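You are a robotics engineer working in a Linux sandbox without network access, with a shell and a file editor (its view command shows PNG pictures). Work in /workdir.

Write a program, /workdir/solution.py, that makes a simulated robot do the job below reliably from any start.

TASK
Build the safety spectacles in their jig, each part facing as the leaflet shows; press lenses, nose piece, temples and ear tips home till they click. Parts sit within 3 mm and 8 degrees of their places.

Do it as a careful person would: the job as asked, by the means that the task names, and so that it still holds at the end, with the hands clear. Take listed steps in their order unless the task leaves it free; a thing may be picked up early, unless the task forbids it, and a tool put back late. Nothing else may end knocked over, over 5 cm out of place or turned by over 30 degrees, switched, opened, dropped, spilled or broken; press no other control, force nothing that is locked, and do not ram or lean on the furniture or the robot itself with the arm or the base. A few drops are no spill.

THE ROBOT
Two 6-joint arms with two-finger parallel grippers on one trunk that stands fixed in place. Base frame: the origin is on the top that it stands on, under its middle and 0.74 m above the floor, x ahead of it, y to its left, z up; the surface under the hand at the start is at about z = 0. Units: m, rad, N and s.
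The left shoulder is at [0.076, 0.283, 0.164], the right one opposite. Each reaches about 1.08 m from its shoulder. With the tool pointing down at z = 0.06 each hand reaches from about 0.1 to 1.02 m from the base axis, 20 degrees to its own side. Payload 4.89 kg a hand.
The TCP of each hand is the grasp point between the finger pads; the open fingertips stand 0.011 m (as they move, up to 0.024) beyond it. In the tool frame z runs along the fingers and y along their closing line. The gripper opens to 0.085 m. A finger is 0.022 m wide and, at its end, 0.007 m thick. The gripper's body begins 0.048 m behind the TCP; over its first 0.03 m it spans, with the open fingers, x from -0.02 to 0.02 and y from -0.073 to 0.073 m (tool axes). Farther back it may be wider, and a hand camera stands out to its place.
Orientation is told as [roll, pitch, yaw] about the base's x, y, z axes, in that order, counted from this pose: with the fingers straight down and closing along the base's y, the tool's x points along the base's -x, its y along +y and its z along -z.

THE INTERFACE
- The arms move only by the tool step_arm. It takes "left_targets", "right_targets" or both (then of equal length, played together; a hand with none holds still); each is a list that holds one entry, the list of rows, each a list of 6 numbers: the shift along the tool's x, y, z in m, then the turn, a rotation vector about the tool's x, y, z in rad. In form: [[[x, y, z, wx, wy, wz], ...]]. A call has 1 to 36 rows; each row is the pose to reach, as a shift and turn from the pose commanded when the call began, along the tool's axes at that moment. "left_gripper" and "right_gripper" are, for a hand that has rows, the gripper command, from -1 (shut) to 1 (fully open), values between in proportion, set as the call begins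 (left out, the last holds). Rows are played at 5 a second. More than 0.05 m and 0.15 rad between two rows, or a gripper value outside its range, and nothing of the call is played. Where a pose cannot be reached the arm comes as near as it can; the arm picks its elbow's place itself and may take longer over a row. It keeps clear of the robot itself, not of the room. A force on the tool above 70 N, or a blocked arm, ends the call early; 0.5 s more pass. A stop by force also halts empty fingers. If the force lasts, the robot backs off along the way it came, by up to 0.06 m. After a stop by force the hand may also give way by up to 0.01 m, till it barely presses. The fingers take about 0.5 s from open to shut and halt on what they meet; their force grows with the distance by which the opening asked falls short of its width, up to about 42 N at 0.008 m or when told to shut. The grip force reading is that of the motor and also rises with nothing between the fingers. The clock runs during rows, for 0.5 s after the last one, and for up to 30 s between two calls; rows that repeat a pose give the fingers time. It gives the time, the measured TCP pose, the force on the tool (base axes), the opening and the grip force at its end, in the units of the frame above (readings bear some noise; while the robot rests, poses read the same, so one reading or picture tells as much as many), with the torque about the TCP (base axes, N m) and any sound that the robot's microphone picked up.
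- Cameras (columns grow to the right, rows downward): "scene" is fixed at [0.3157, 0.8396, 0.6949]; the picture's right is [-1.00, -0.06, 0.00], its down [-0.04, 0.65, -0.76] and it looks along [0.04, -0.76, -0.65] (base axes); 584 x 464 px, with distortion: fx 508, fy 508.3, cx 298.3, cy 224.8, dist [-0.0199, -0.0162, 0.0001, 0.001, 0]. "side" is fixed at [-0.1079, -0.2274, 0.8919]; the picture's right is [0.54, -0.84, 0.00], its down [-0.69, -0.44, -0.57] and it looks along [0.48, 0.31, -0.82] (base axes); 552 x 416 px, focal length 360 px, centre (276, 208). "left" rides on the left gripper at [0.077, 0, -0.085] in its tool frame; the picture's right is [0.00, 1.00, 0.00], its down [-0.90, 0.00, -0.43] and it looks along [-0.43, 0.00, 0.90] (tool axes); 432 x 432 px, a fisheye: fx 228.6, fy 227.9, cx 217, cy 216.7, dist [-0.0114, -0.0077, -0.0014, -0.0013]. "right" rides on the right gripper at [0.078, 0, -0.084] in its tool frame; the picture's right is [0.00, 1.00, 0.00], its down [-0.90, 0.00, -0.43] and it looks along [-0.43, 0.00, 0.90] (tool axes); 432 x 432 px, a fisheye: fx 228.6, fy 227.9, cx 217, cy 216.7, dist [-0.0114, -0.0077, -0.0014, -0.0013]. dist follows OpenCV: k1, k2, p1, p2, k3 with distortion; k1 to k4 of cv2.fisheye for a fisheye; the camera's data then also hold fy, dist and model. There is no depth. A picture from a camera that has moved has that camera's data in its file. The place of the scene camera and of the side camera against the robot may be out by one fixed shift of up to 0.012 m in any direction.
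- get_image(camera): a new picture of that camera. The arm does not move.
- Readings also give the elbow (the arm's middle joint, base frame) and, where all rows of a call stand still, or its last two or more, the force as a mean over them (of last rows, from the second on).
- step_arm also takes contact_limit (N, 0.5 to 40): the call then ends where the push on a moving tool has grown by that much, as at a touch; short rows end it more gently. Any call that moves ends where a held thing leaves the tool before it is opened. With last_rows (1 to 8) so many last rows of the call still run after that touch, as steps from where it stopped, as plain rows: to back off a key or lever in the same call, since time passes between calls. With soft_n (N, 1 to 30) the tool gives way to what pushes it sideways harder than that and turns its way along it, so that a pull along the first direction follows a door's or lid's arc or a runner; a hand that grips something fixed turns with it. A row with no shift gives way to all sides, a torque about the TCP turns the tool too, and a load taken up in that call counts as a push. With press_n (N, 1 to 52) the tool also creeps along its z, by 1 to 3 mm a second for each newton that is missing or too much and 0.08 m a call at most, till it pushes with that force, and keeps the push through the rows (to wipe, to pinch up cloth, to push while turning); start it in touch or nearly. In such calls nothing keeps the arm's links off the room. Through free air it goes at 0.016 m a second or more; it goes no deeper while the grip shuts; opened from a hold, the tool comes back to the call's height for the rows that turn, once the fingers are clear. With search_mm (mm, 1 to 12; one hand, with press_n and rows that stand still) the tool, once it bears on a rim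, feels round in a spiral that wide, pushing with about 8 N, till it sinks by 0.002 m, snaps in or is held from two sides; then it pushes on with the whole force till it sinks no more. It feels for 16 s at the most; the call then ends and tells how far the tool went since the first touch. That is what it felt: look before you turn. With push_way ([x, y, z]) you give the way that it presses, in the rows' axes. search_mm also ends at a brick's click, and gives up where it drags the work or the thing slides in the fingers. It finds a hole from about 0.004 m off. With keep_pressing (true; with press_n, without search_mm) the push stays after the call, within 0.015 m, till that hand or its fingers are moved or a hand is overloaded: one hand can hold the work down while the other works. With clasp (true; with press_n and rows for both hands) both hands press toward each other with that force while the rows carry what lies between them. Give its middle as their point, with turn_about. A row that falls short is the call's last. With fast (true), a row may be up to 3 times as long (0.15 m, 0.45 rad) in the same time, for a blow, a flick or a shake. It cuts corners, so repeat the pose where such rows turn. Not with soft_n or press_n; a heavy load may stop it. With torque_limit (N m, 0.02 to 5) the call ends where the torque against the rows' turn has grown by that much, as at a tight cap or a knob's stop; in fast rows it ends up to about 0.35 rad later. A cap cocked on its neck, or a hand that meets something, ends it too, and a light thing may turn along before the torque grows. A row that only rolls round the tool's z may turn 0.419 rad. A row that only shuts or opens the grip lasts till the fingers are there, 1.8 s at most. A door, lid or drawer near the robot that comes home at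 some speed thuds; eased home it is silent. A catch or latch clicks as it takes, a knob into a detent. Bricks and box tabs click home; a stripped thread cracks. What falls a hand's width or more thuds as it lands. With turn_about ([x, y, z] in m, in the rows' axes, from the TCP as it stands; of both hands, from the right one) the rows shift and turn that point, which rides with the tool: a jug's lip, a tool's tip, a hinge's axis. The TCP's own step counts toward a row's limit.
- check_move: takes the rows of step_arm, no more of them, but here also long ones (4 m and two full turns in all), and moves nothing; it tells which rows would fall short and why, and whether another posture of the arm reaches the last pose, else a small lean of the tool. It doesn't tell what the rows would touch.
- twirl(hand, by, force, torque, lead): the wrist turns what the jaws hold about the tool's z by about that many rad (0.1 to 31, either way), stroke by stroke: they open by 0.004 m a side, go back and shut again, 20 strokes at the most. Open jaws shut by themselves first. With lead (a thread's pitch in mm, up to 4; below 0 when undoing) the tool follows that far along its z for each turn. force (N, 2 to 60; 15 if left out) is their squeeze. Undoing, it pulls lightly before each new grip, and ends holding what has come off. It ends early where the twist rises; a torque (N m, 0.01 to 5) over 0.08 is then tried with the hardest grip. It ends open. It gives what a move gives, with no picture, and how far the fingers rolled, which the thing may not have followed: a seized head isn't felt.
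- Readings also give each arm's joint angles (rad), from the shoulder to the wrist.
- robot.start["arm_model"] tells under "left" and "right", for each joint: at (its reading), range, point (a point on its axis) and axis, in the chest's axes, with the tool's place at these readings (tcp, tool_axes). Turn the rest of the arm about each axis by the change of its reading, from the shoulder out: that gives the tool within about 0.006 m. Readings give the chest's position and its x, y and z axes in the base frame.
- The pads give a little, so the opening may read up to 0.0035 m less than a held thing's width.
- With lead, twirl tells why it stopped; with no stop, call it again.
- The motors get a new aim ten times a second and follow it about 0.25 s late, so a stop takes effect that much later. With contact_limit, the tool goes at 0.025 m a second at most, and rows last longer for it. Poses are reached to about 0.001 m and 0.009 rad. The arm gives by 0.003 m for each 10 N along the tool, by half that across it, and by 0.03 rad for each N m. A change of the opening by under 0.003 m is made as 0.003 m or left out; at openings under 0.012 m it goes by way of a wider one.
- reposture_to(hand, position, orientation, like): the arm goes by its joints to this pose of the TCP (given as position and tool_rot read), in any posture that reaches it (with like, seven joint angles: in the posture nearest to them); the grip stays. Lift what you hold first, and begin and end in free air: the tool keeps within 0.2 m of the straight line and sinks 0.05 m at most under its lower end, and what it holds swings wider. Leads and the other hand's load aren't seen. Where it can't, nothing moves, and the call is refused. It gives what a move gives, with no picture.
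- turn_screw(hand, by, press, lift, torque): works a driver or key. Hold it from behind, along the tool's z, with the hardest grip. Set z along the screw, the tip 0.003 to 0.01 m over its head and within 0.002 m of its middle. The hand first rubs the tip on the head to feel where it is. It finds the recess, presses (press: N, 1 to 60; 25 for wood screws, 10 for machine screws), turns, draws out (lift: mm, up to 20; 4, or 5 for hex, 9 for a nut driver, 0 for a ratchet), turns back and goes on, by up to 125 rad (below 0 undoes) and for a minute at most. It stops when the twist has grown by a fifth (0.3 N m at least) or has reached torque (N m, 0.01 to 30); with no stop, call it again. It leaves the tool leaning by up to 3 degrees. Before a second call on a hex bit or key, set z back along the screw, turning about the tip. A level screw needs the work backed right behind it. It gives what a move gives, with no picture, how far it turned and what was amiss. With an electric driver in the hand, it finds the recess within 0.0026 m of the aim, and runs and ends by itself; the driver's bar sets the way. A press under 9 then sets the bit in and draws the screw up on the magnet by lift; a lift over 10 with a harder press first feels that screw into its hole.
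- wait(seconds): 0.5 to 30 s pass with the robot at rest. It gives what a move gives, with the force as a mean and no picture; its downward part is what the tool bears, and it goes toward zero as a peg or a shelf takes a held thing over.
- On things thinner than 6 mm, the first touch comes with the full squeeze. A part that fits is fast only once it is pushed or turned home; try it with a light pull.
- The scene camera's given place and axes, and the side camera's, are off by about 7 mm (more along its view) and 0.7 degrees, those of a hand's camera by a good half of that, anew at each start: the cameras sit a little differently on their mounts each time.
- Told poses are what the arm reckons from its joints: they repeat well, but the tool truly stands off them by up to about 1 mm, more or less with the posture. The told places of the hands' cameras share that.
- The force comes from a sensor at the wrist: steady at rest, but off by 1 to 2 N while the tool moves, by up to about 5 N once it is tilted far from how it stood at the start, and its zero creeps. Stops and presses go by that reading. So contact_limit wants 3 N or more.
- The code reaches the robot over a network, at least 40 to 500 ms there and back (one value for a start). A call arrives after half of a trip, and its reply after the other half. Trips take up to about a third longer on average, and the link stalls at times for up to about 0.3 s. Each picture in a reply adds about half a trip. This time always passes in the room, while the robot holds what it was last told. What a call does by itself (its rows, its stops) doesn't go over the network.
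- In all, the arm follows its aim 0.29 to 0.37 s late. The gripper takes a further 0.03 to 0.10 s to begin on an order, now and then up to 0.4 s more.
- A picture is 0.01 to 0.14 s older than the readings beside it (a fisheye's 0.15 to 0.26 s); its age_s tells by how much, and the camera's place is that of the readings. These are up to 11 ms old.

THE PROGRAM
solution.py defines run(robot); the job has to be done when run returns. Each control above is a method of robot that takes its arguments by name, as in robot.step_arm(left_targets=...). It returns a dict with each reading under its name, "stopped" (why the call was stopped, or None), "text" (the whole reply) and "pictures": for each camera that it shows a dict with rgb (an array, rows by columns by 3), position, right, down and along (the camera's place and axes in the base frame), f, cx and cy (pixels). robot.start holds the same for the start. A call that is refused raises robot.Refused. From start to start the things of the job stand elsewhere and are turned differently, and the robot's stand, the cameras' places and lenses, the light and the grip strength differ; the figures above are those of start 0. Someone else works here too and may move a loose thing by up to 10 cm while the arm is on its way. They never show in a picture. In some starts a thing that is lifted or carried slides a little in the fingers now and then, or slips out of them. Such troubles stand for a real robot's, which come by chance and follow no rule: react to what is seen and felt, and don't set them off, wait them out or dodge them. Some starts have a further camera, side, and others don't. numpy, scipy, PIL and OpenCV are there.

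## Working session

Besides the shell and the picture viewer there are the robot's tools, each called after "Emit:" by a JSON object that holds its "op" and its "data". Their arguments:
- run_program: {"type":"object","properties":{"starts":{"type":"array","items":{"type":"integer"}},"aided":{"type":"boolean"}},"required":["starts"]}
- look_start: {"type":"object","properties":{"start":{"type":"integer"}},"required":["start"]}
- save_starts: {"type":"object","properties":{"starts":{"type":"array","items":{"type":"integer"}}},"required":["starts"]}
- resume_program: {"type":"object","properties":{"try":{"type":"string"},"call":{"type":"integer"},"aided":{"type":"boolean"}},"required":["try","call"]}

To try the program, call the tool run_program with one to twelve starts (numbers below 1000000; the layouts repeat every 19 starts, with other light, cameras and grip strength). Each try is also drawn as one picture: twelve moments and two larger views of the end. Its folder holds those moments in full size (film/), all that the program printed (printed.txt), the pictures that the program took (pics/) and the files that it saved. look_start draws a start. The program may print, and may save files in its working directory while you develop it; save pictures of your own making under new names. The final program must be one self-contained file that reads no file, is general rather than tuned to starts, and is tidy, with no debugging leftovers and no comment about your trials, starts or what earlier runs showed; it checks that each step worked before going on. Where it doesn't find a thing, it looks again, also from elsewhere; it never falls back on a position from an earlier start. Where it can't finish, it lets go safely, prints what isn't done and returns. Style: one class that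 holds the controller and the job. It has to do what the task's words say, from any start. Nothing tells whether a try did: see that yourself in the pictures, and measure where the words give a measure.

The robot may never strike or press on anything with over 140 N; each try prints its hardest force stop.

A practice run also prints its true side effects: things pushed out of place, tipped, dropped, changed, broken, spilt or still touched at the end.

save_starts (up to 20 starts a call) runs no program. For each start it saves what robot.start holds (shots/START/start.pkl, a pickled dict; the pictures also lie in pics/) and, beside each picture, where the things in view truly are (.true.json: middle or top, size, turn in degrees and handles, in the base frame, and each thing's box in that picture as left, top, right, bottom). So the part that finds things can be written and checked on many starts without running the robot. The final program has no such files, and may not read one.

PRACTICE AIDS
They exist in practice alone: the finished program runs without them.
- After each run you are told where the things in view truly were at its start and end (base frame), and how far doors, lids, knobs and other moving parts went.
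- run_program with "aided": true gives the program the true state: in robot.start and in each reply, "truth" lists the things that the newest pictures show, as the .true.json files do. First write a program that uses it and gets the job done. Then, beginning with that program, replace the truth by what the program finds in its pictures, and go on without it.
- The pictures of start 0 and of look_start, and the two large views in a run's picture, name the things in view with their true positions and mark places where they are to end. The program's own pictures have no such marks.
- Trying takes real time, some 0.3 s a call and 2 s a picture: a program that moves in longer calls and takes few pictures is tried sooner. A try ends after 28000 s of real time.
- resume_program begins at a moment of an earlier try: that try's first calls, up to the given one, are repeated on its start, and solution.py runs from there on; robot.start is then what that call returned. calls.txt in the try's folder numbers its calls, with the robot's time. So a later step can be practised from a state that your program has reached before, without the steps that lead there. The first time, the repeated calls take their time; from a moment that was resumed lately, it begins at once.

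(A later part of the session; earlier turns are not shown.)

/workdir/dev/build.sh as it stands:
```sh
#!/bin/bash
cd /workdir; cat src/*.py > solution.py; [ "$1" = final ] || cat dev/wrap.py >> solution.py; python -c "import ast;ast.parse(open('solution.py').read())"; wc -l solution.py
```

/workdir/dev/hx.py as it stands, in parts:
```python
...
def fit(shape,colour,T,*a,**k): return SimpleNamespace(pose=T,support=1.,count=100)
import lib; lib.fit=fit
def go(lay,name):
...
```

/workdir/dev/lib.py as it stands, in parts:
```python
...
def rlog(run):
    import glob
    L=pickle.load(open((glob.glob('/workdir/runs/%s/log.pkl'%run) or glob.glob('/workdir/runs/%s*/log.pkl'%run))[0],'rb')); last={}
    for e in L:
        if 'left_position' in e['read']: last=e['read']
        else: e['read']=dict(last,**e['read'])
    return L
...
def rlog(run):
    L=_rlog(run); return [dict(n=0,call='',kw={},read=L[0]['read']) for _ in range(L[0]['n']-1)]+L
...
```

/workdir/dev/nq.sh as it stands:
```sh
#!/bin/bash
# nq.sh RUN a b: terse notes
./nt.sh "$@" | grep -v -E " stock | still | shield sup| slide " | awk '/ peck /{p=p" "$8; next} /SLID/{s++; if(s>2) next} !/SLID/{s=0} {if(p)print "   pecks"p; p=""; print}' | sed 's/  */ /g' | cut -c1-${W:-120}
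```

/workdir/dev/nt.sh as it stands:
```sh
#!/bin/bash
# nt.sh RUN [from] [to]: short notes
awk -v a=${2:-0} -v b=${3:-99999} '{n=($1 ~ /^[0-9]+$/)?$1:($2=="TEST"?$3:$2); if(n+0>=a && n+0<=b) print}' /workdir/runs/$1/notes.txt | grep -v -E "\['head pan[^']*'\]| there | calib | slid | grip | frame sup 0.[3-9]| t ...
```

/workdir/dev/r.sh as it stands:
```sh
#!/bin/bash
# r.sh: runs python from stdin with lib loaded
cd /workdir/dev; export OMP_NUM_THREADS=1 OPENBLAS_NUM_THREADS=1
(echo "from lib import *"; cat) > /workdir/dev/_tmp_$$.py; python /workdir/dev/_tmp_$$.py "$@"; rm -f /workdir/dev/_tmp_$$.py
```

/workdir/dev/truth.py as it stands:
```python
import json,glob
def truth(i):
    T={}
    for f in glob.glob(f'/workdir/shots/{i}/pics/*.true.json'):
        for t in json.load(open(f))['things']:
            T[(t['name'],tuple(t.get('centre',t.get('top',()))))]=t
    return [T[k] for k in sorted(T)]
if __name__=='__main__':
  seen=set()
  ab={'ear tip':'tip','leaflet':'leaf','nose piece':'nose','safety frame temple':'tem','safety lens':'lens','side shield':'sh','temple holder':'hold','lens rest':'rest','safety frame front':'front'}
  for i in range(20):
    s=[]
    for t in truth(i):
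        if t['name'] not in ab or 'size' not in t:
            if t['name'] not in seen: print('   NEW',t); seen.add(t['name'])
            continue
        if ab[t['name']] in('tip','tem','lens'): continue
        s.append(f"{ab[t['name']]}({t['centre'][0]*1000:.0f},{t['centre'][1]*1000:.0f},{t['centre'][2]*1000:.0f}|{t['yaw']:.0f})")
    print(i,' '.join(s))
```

View /workdir/v/a.png

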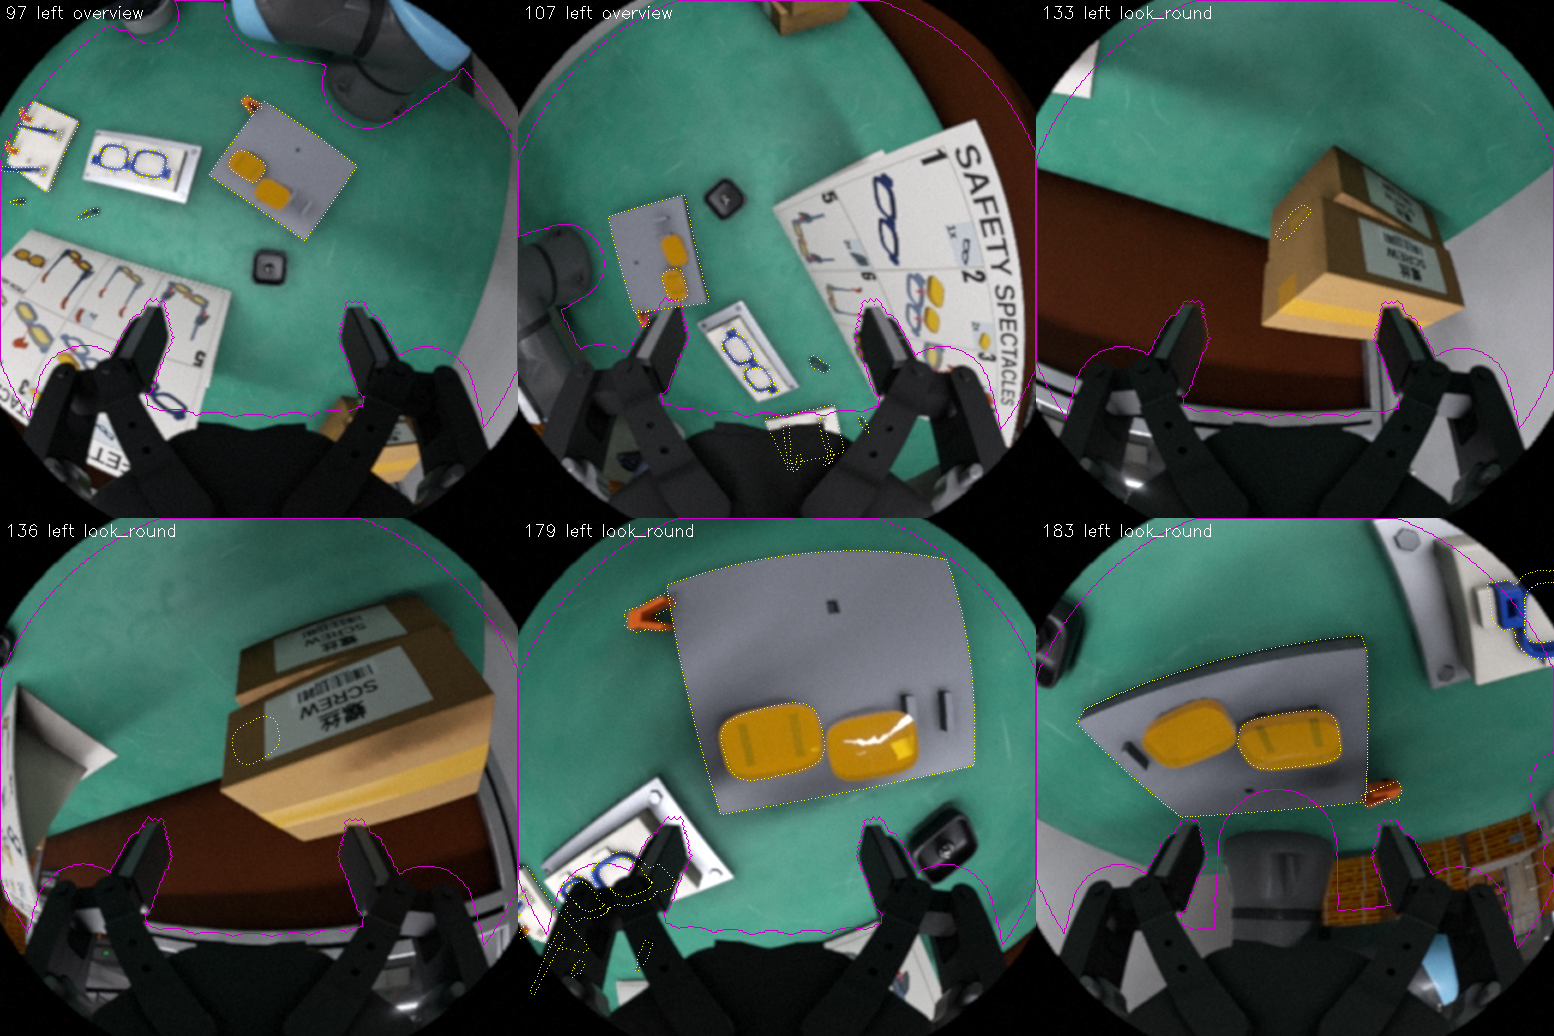

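```bash
cd /workdir/dev; awk '{n=($1 ~ /^[0-9]+$/)?$1:$2; if(n+0>=526 && n+0<=640) print}' ../runs/031_start14/notes.txt | cut -c1-200 | grep -v stock; echo; awk '{n=($1 ~ /^[0-9]+$/)?$1:$2; if(n+0>=391 && n+0<=400) print}' ../runs/031_start17/notes.txt | cut -c1-250; ./r.sh <<'E'
L=rlog('031_start14')
for e in L[550:558]:
    r=e['read']; print(e['n'],e['call'],r.get('right_width'),r.get('right_contact_force'),r.get('right_position'),[(x['centre'],x['yaw'],x['tilt']) for x in r.get('truth') or [] if x['name']=='safety frame temple'])
L=rlog('031_start17')
for e in L[394:400]:
    r=e['read']; print(e['n'],e['call'],r.get('left_width'),r.get('left_contact_force'),r.get('left_position'),r.get('left_tool_rot'),[(x['centre'],x['yaw'],x['tilt']) for x in r.get('truth') or [] if x['name']=='safety frame temple'], r.get('stopped'))
E
```

```text
  526 floor height -2.5 
   MOVED 527 safety frame temple by 11 to [385, 76, 2]
  527 shove x 29.5 y 5.2 went 16.3 
 549 plan temple right lean 15/74 w 6.0 open 20 cost 5.9 score 0.84  err [0.8, 0.7, -0.2] y14 t0 
  553 there sup 0.70 n 143 moved [-0.1, -0.1, 0.0, 1.2, 0.7, -0.2] err [0.8, 0.7, -0.1] y29 t0 
  556 grip width 6.0 height 0.5 
   ! 557 ['stopped in row 7 (right hand): the held thing left the tool; the commanded pose is now the measured one']
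  557 trouble #### the temple slipped out of the fingers 
 606 plan temple right lean 30/59 w 6.0 open 20 cost 5.3 score 0.81  err [0.5, 1.1, 0.3] y73 t0 
  610 there sup 0.56 n 136 moved [0.1, -0.3, 0.0, 2.3, 1.5, -2.5] err [0.6, 0.9, 0.5] y144 t0 
  613 grip width 6.0 height 0.5 
   SLID 617 temple [-1.9, -2.0, 1.5] y-1 t1 w 6.0
  619 frame sup 0.79 n 178 moved [-0.3, 1.1, -0.2, 0.0, -0.1, 5.5]  
  619 held sup 0.55 n 160 moved [0.7, -0.8, 0.3, -4.8, -1.0, 0.2] err [1.0, 1.2, 0.6] y0 t-2 
  619 slid sup 0.58 n 164 moved [0.7, 0.8, 1.3, 76.0, -1.3, 0.1] err [1.0, -1.5, 1.5] y0 t2 
  621 peck u 0.0 v 0.0 height 7.7 
  623 peck u 1.4 v 0.0 height 7.7 
  625 peck u -1.4 v 0.0 height 2.5 
  626 press push 10.9 sunk -1.3 snap
  637 frame sup 0.76 n 651 moved [-0.0, 0.2, 0.3, 5.1, 2.3, -3.4]  
  637 temple sup 0.78 n 280 moved [0.1, -0.0, -0.1, 0.9, -1.3, 0.6] err [0.2, 0.5, 0.3] y0 t0 

 391 plan temple left lean 5/0 w 11.0 open 25 cost 0.2 score 0.83 VIA TABLE err [-1.2, -0.2, 0.6] y-89 t0 
  395 there sup 0.93 n 118 moved [0.5, -1.2, 0.1, -2.4, -6.3, -7.5] err [-1.1, -1.4, 0.8] y-91 t0 
   ! 398 ['stopped in row 2 (left hand): the force on the tool passed its limit at 70 N (the readings are from after the stop); the commanded pose is n']
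  398 grip width 0.0 height 2.4 
  400 trouble #### the grip on the temple missed 
551 step_arm 0.0205 [-0.5, -0.3, 0.2] [0.3628, 0.1123, 0.0958] [([0.385, 0.076, 0.002], -59.0, 90), ([0.365, -0.114, 0.006], -97.0, 90)]
552 step_arm 0.0205 [-0.2, -0.6, 0.1] [0.3615, 0.1134, 0.0954] [([0.385, 0.076, 0.002], -59.0, 90), ([0.365, -0.114, 0.006], -97.0, 90)]
553 get_image 0.0205 [-0.2, -0.6, 0.1] [0.3615, 0.1134, 0.0954] [([0.385, 0.076, 0.002], -59.0, 90), ([0.365, -0.114, 0.006], -97.0, 90)]
554 step_arm 0.0205 [0.0, -0.3, 0.2] [0.3616, 0.1131, 0.028] [([0.385, 0.076, 0.002], -59.0, 90), ([0.365, -0.114, 0.006], -97.0, 90)]
555 step_arm 0.0205 [-0.1, -0.2, 0.6] [0.3618, 0.1131, 0.0263] [([0.385, 0.076, 0.002], -59.0, 90), ([0.365, -0.114, 0.006], -97.0, 90)]
556 step_arm 0.006 [0.0, 0.0, 0.5] [0.3618, 0.1131, 0.0263] [([0.386, 0.076, 0.002], -101.0, 90), ([0.365, -0.114, 0.006], -97.0, 90)]
557 step_arm 0.0 [-0.3, -0.5, 0.2] [0.3618, 0.1131, 0.0611] [([0.386, 0.079, 0.002], -60.0, 90), ([0.365, -0.114, 0.006], -97.0, 90)]
558 check_move 0.0 [-0.3, -0.5, 0.2] [0.3618, 0.1131, 0.0611] [([0.386, 0.079, 0.002], -60.0, 90), ([0.365, -0.114, 0.006], -97.0, 90)]
395 get_image 0.0252 [-0.4, -0.8, -0.1] [0.3065, 0.1699, 0.0951] [0.086, -0.004, -1.612] [([0.226, -0.194, 0.066], -104.0, 0), ([0.308, 0.133, 0.002], 87.0, 90)] None
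396 step_arm 0.0252 [0.1, -1.0, -0.1] [0.3058, 0.1706, 0.0292] [0.131, 0.0, -1.622] [([0.226, -0.194, 0.066], -104.0, 0), ([0.308, 0.133, 0.002], 87.0, 90)] None
397 step_arm 0.0252 [-0.4, -1.3, 0.5] [0.3064, 0.1703, 0.0256] [0.131, 0.0, -1.622] [([0.226, -0.194, 0.066], -104.0, 0), ([0.308, 0.133, 0.002], 87.0, 90)] stopped in row 6 (left hand): the force on the tool changed by as much as was asked; the commanded pose now lies on the row's line, as far along as the tool got
398 step_arm 0.0 [-2.3, -0.3, 6.5] [0.3054, 0.1703, 0.0275] [0.131, 0.0, -1.622] [([0.226, -0.194, 0.066], -104.0, 0), ([0.311, 0.132, 0.002], 2.0, 90)] stopped in row 2 (left hand): the force on the tool passed its limit at 70 N (the readings are from after the stop); the commanded pose is now the measured one
399 step_arm 0.0248 [-0.1, -0.8, -0.1] [0.3056, 0.1701, 0.0268] [0.131, 0.0, -1.622] [([0.226, -0.194, 0.066], -104.0, 0), ([0.311, 0.132, 0.002], 79.0, 90)] None
400 step_arm 0.0248 [0.0, -1.0, -0.6] [0.3052, 0.1702, 0.0973] [0.131, 0.0, -1.622] [([0.226, -0.194, 0.066], -104.0, 0), ([0.311, 0.132, 0.002], 79.0, 90)] None
```

```bash
cd /workdir/runs; ls 031_start17 | head; cat 031_start17/printed.txt | tail -8 | cut -c1-300; grep -h -o "passed its limit at [0-9]* N" 02[3-9]*/notes.txt 031*/notes.txt | sort | uniq -c; grep -l "passed its limit" 02[3-9]*/notes.txt 031*/notes.txt | wc -l; cd ../dev; ./r.sh <<'E'
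L=rlog('031_start17'); print(L[397]['read']['text'][:1500])
E
cat /tmp/h1.txt /tmp/h2.txt | cut -c1-200
```

```text
calls.txt
film
film.png
log.pkl
notes.txt
pics
printed.txt
solution.py
  either += scale * (len(covered) + area.sum() - covered.sum())
solution.py:903: RuntimeWarning: overflow encountered in scalar add
  either += scale * (len(covered) + area.sum() - covered.sum())
temple: the temple slipped out of the fingers
temple: the grip on the temple missed
side shield: the side shield slipped out of the fingers
the spectacles are built
END built 9 calls 860 sim 1658 real 2227 cpu 261 slid229 slid339 slid587 moved658 moved768
     14 passed its limit at 70 N
12
time: 776.4
left_position: [0.3054, 0.1703, 0.0275]
left_tool_rot: [0.131, 0.0, -1.622]
left_contact_force: [-2.3, -0.3, 6.5]
left_mean force: [-3.36, -0.36, 5.16]
left_torque: [0.14, 0.03, -0.01]
left_width: 0.0
left_grasp_force: 46.9
left_joint angles: [0.438, -0.016, 0.0, 2.604, 2.71, 1.62, -1.187]
left_elbow: [0.051, 0.4159, 0.5889]
right_position: [0.4715, -0.4, 0.4186]
right_tool_rot: [0.003, 0.002, 0.003]
right_contact_force: [0.4, 0.5, 0.5]
right_mean force: [0.05, 0.6, 0.24]
right_torque: [-0.06, 0.06, 0.0]
right_width: 0.0851
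right_grasp_force: 0.0
right_joint angles: [-0.284, -0.222, 0.0, 1.581, 1.358, 1.567, -0.288]
right_elbow: [-0.028, -0.3871, 0.5791]
left joints allow a turn about the tool's z of: [1.745, -4.189]
chest position: [-0.0001, 0.0, 0.1641]
chest axes: [[1.0, 0.0, 0.0001], [0.0, 1.0, 0.0], [-0.0001, 0.0, 1.0]]
stops so far: 1, the hardest at 70 N
stopped in row 2 (left hand): the force on the tool passed its limit at 70 N (the readings are from after the stop); the commanded pose is now the measured one
Traceback (most recent call last):
  File "/workdir/dev/hx.py", line 88, in <module>
    else: go(layout(int(a)),a)
          ~~^^^^^^^^^^^^^^^^^^
  File "/workdir/dev/hx.py", line 80, in go
    with contextlib.redirect_stdout(sys.stdout if VERB else io.StringIO()): b.build()
                                                                            ~~~~~~~^^
  File "/workdir/src/40_robot.py", line 918, in build
    self.do_step(kind, seat)
    ~~~~~~~~~~~~^^^^^^^^^^^^
  File "/workdir/src/40_robot.py", line 862, in do_step
    looker, views = hand, self.examine(hand, part)
                          ~~~~~~~~~~~~^^^^^^^^^^^^
  File "/workdir/src/40_robot.py", line 398, in examine
    part.pose = by_stripe(views, T, self.screens(part)) if kind == "temple" else T
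                ~~~~~~~~~^^^^^^^^^^^^^^^^^^^^^^^^^^^^^^
  File "/workdir/src/30_vision.py", line 526, in by_stripe
    merits = [2 * found.support + np.clip(stripe(views, found.pose, boxes), -0.4, 0.4) for found in fits]
                                          ~~~~~~^^^^^^^^^^^^^^^^^^^^^^^^^^
  File "/workdir/src/30_vision.py", line 513, in stripe
    uv = project(view, points)
  File "/workdir/src/30_vision.py", line 188, in project
    return pixels(view, apply(inverse(view.camera), points))
  File "/workdir/src/30_vision.py", line 38, in pixels
    a2, k = np.minimum(angle * angle, 1.7), view.dist
                                            ^^^^^^^^^
AttributeError: 'types.SimpleNamespace' object has no attribute 'dist'
Traceback (most recent call last):
  File "/workdir/dev/hx.py", line 88, in <module>
    else: go(layout(int(a)),a)
          ~~^^^^^^^^^^^^^^^^^^
  File "/workdir/dev/hx.py", line 80, in go
    with contextlib.redirect_stdout(sys.stdout if VERB else io.StringIO()): b.build()
                                                                            ~~~~~~~^^
  File "/workdir/src/40_robot.py", line 918, in build
    self.do_step(kind, seat)
    ~~~~~~~~~~~~^^^^^^^^^^^^
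  File "/workdir/src/40_robot.py", line 862, in do_step
    looker, views = hand, self.examine(hand, part)
                          ~~~~~~~~~~~~^^^^^^^^^^^^
  File "/workdir/src/40_robot.py", line 398, in examine
    part.pose = by_stripe(views, T, self.screens(part)) if kind == "temple" else T
                ~~~~~~~~~^^^^^^^^^^^^^^^^^^^^^^^^^^^^^^
  File "/workdir/src/30_vision.py", line 526, in by_stripe
    merits = [2 * found.support + np.clip(stripe(views, found.pose, boxes), -0.4, 0.4) for found in fits]
                                          ~~~~~~^^^^^^^^^^^^^^^^^^^^^^^^^^
  File "/workdir/src/30_vision.py", line 513, in stripe
    uv = project(view, points)
  File "/workdir/src/30_vision.py", line 188, in project
    return pixels(view, apply(inverse(view.camera), points))
  File "/workdir/src/30_vision.py", line 38, in pixels
    a2, k = np.minimum(angle * angle, 1.7), view.dist
                                            ^^^^^^^^^
AttributeError: 'types.SimpleNamespace' object has no attribute 'dist'
```

```bash
cd /workdir/dev; sed -i 's/^import lib; lib.fit=fit$/import lib; lib.fit=fit; lib.by_stripe=lambda v,T,b:T/' hx.py; export OMP_NUM_THREADS=1 OPENBLAS_NUM_THREADS=1; (python hx.py 0 1 2 3 4 5 6 7 8 9 > /tmp/h1.txt 2>&1 &) ; (python hx.py 10 11 12 13 14 15 16 17 18 > /tmp/h2.txt 2>&1 &); W=200 ./nq.sh 031_start18 295 760
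```

```text
 SLID 295 temple [-0.5, -57.9, 125.0] y0 t-77 w 0.0
 295 trouble #### the temple slipped out of the fingers 
 344 floor height -1.0 
 MOVED 345 safety frame temple by 22 to [438, -154, 13]
 345 shove x -27.5 y 47.6 went 55.3 
 364 floor height -0.8 
 MOVED 365 safety frame temple by 35 to [421, -125, 2]
 365 shove x -47.6 y 27.5 went 54.7 
 ? 383 right hand would fall short: row 14, 15 (row 14: the arm would meet the robot's body; short by 0.025 m and 0.0 rad; another posture of the arm reaches the last pose)
 387 plan temple right lean 44/45 w 6.0 open 20 cost 5.9 score 0.83 VIA TABLE err [-1.2, 0.3, 0.1] y-2 t0 
 422 plan temple left lean 0/0 w 9.5 open 24 cost 2.4 score 0.86 VIA TABLE err [-0.8, 0.2, -0.0] y4 t0 
 455 plan temple right lean 45/45 w 5.9 open 20 cost 5.2 score 0.92 err [-2.1, -0.8, -0.1] y-22 t0 
 467 held sup 0.39 n 38 moved [-0.1, -0.4, -0.1, 0.9, -1.0, 0.1] err [-0.4, -0.0, -1.0] y0 t-1 
 pecks 1.7
 SLID 472 temple [-0.2, -1.0, -1.9] y0 t-11 w 6.0
 SLID 474 temple [-1.9, -0.5, -1.2] y0 t-11 w 6.0
 475 press push 35.6 sunk -3.1 
 SLID 479 temple [1.7, 1.2, 0.1] y0 t-14 w 6.0
 489 watch sup 0.84 n 234 moved [-0.6, -28.3, 8.7, -265.6, 4.3, 1.9] err [-0.0, 0.4, 0.0] y-1 t0 
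 495 frame sup 0.10 n 9 moved [0.3, 0.1, -0.0, -0.0, -0.0, -1.2] 
 495 held sup 0.43 n 39 moved [0.2, -0.4, -0.1, 1.3, -0.8, 0.0] err [-0.2, -0.3, 0.0] y-1 t0 
 pecks 3.4
 SLID 502 temple [0.7, -1.2, -1.8] y0 t-3 w 6.0
 SLID 503 temple [3.0, -0.4, -1.5] y0 t-3 w 6.0
 506 press push 42.4 sunk -13.4 
 SLID 508 temple [1.8, 1.1, 1.0] y-1 t-5 w 6.0
 520 watch sup 0.85 n 238 moved [0.9, 11.3, 12.6, 102.0, -3.0, -1.0] err [0.4, 0.5, -0.4] y0 t0 
 526 frame sup 0.28 n 8 moved [0.3, 0.2, -0.0, -0.0, 0.0, -0.5] 
 526 held sup 0.50 n 46 moved [-0.4, -0.4, -0.2, 3.4, -1.7, 0.2] err [-0.8, 0.4, -0.9] y-1 t-1 
 pecks 6.8 7.0 6.9 6.8 7.1 7.1 7.0 6.9 6.9 6.7 6.7 6.9 6.7 6.6 6.7 6.9
 559 trouble #### the temple does not go in 
 MOVED 565 safety frame temple by 12 to [179, -305, 2]
 705 plan temple left lean 45/44 w 5.9 open 20 cost 5.2 score 0.87 err [-1.6, 0.6, -0.1] y-22 t0 
 717 frame sup 0.24 n 13 moved [-2.0, -0.4, -0.0, -0.0, -0.0, 7.3] 
 717 held sup 0.59 n 31 moved [-0.5, -0.2, -0.1, 2.0, 0.4, 0.2] err [-1.3, -0.9, -0.2] y1 t0 
 pecks 1.3
 720 press push 11.1 sunk -1.3 snap
 748 plan temple right lean 48/30 w 6.0 open 20 cost 1.8 score 0.72 err [-1.4, -0.9, -0.5] y-11 t1 
 760 held sup 0.81 n 137 moved [-1.1, 1.0, 0.2, 7.4, -0.3, -0.2] err [-1.6, -0.9, 0.1] y-1 t0 
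```

```bash
sleep 420; cat /tmp/h1.txt /tmp/h2.txt | cut -c1-200; pgrep -f hx.py
```

```text
0 OK  9 rows 2030 calls 336 pics 71 cpu 32 lens:l0/0 lens:l0/0 nose:l15/0 temp:l0/0 temp:l0/0 side:l0/0^ side:r0/0^ ear :l0/0 ear :r0/0
1 OK  9 rows 2108 calls 344 pics 71 cpu 31 lens:l0/0 lens:l0/0 nose:r15/0 temp:r0/0 temp:r0/0 side:l0/0^ side:l0/0^ ear :r0/0 ear :r0/0
2 OK  9 rows 2038 calls 338 pics 71 cpu 30 lens:l0/0 lens:l0/0 nose:l15/0 temp:r0/0 temp:r0/0 side:l0/0^ side:l0/0^ ear :r0/0 ear :r0/0
3 OK  9 rows 1988 calls 336 pics 71 cpu 29 lens:l0/0 lens:l0/0 nose:l15/0 temp:r0/0 temp:r0/0 side:l0/0^ side:l15/15^ ear :r0/0 ear :r0/0
4 OK  9 rows 2639 calls 408 pics 79 cpu 121 lens:r0/0 lens:r0/0 nose:l15/0 temp:l0/0 temp:r0/0 side:r15/14(VIA) side:l30/59(VIA) side:l0/0^ side:r0/0^ ear :r0/0 ear :l0/0
5 OK  9 rows 2596 calls 413 pics 79 cpu 54 lens:l0/0 lens:r0/0 nose:l15/0 temp:r0/0 temp:r0/0 side:l0/0(VIA) side:r30/59(VIA) side:l0/0^ side:l15/15^ ear :r0/0 ear :l0/0
6 OK  9 rows 2266 calls 389 pics 82 cpu 40 lens:l0/0 lens:l0/0 nose:l15/0 temp:r0/0 temp:r0/0 side:l0/0^ side:r0/0(VIA) side:r30/59(VIA) side:r0/0^ ear :r0/0 ear :r0/0
7 OK  9 rows 2150 calls 344 pics 71 cpu 29 lens:l0/0 lens:l0/0 nose:r15/0 temp:l0/0 temp:r0/0 side:l0/0^ side:r0/0^ ear :r0/0 ear :r0/0
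8 OK  9 rows 2018 calls 338 pics 71 cpu 28 lens:l0/0 lens:l0/0 nose:r15/0 temp:r0/0 temp:r0/0 side:r0/0^ side:r15/15^ ear :l15/15 ear :l0/0
9 OK  9 rows 2062 calls 338 pics 71 cpu 29 lens:l0/0 lens:l0/0 nose:r15/0 temp:r0/0 temp:r0/0 side:l0/0^ side:r15/15^ ear :r0/0 ear :r15/15
10 OK  9 rows 2135 calls 362 pics 75 cpu 38 lens:l0/0 lens:l0/0 nose:l15/0 temp:l0/0 temp:r0/0 side:l30/59(VIA) side:l0/0^ side:r0/0^ ear :r0/0 ear :r0/0
11 OK  9 rows 1941 calls 334 pics 71 cpu 29 lens:l0/0 lens:l0/0 nose:l0/15 temp:r0/0 temp:r0/0 side:r0/0^ side:l15/15^ ear :r0/0 ear :l15/15
12 OK  9 rows 2139 calls 366 pics 75 cpu 33 lens:l0/0 lens:l0/0 nose:l0/15 temp:r0/0 temp:r0/0 side:r0/0^ side:r30/30(VIA) side:l0/0^ ear :l0/0 ear :r0/0
13 OK  9 rows 2092 calls 344 pics 71 cpu 28 lens:l0/0 lens:l0/0 nose:l15/0 temp:l0/0 temp:r0/0 side:l0/0^ side:r0/0^ ear :l0/0 ear :r0/0
14 OK  9 rows 2081 calls 342 pics 71 cpu 35 lens:l0/0 lens:l0/0 nose:l15/0 temp:r0/0 temp:r0/0 side:l0/0^ side:r0/0^ ear :l0/0 ear :l15/15
15 OK  9 rows 2080 calls 341 pics 71 cpu 33 lens:l0/0 lens:l0/0 nose:l15/0 temp:r0/0 temp:r0/0 side:l0/0^ side:r0/0^ ear :l45/45 ear :l15/15
16 OK  9 rows 2134 calls 344 pics 71 cpu 30 lens:l0/0 lens:l0/0 nose:r15/0 temp:l0/0 temp:r0/0 side:l0/0^ side:r0/0^ ear :r0/0 ear :r0/0
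17 OK  9 rows 2100 calls 346 pics 71 cpu 32 lens:l0/0 lens:r0/0 nose:r15/0 temp:r0/0 temp:r0/0 side:l0/0^ side:r0/0^ ear :l0/0 ear :l0/0
18 OK  9 rows 1901 calls 327 pics 71 cpu 30 lens:l0/0 lens:l0/0 nose:r15/0 temp:r0/0 temp:r0/0 side:r0/0^ side:r0/0^ ear :r0/0 ear :r0/0
```

```bash
cd /workdir; pgrep -f hx.py; grep -n "_DROPS=" dev/wrap.py; dev/build.sh; grep -n "^_DROPS\|^PATIENCE" solution.py; cp -r src src_032
```

```text
51:_DROPS=[]
2045 solution.py
142:PATIENCE = 14
2013:_DROPS=[]
2038:PATIENCE=5
```

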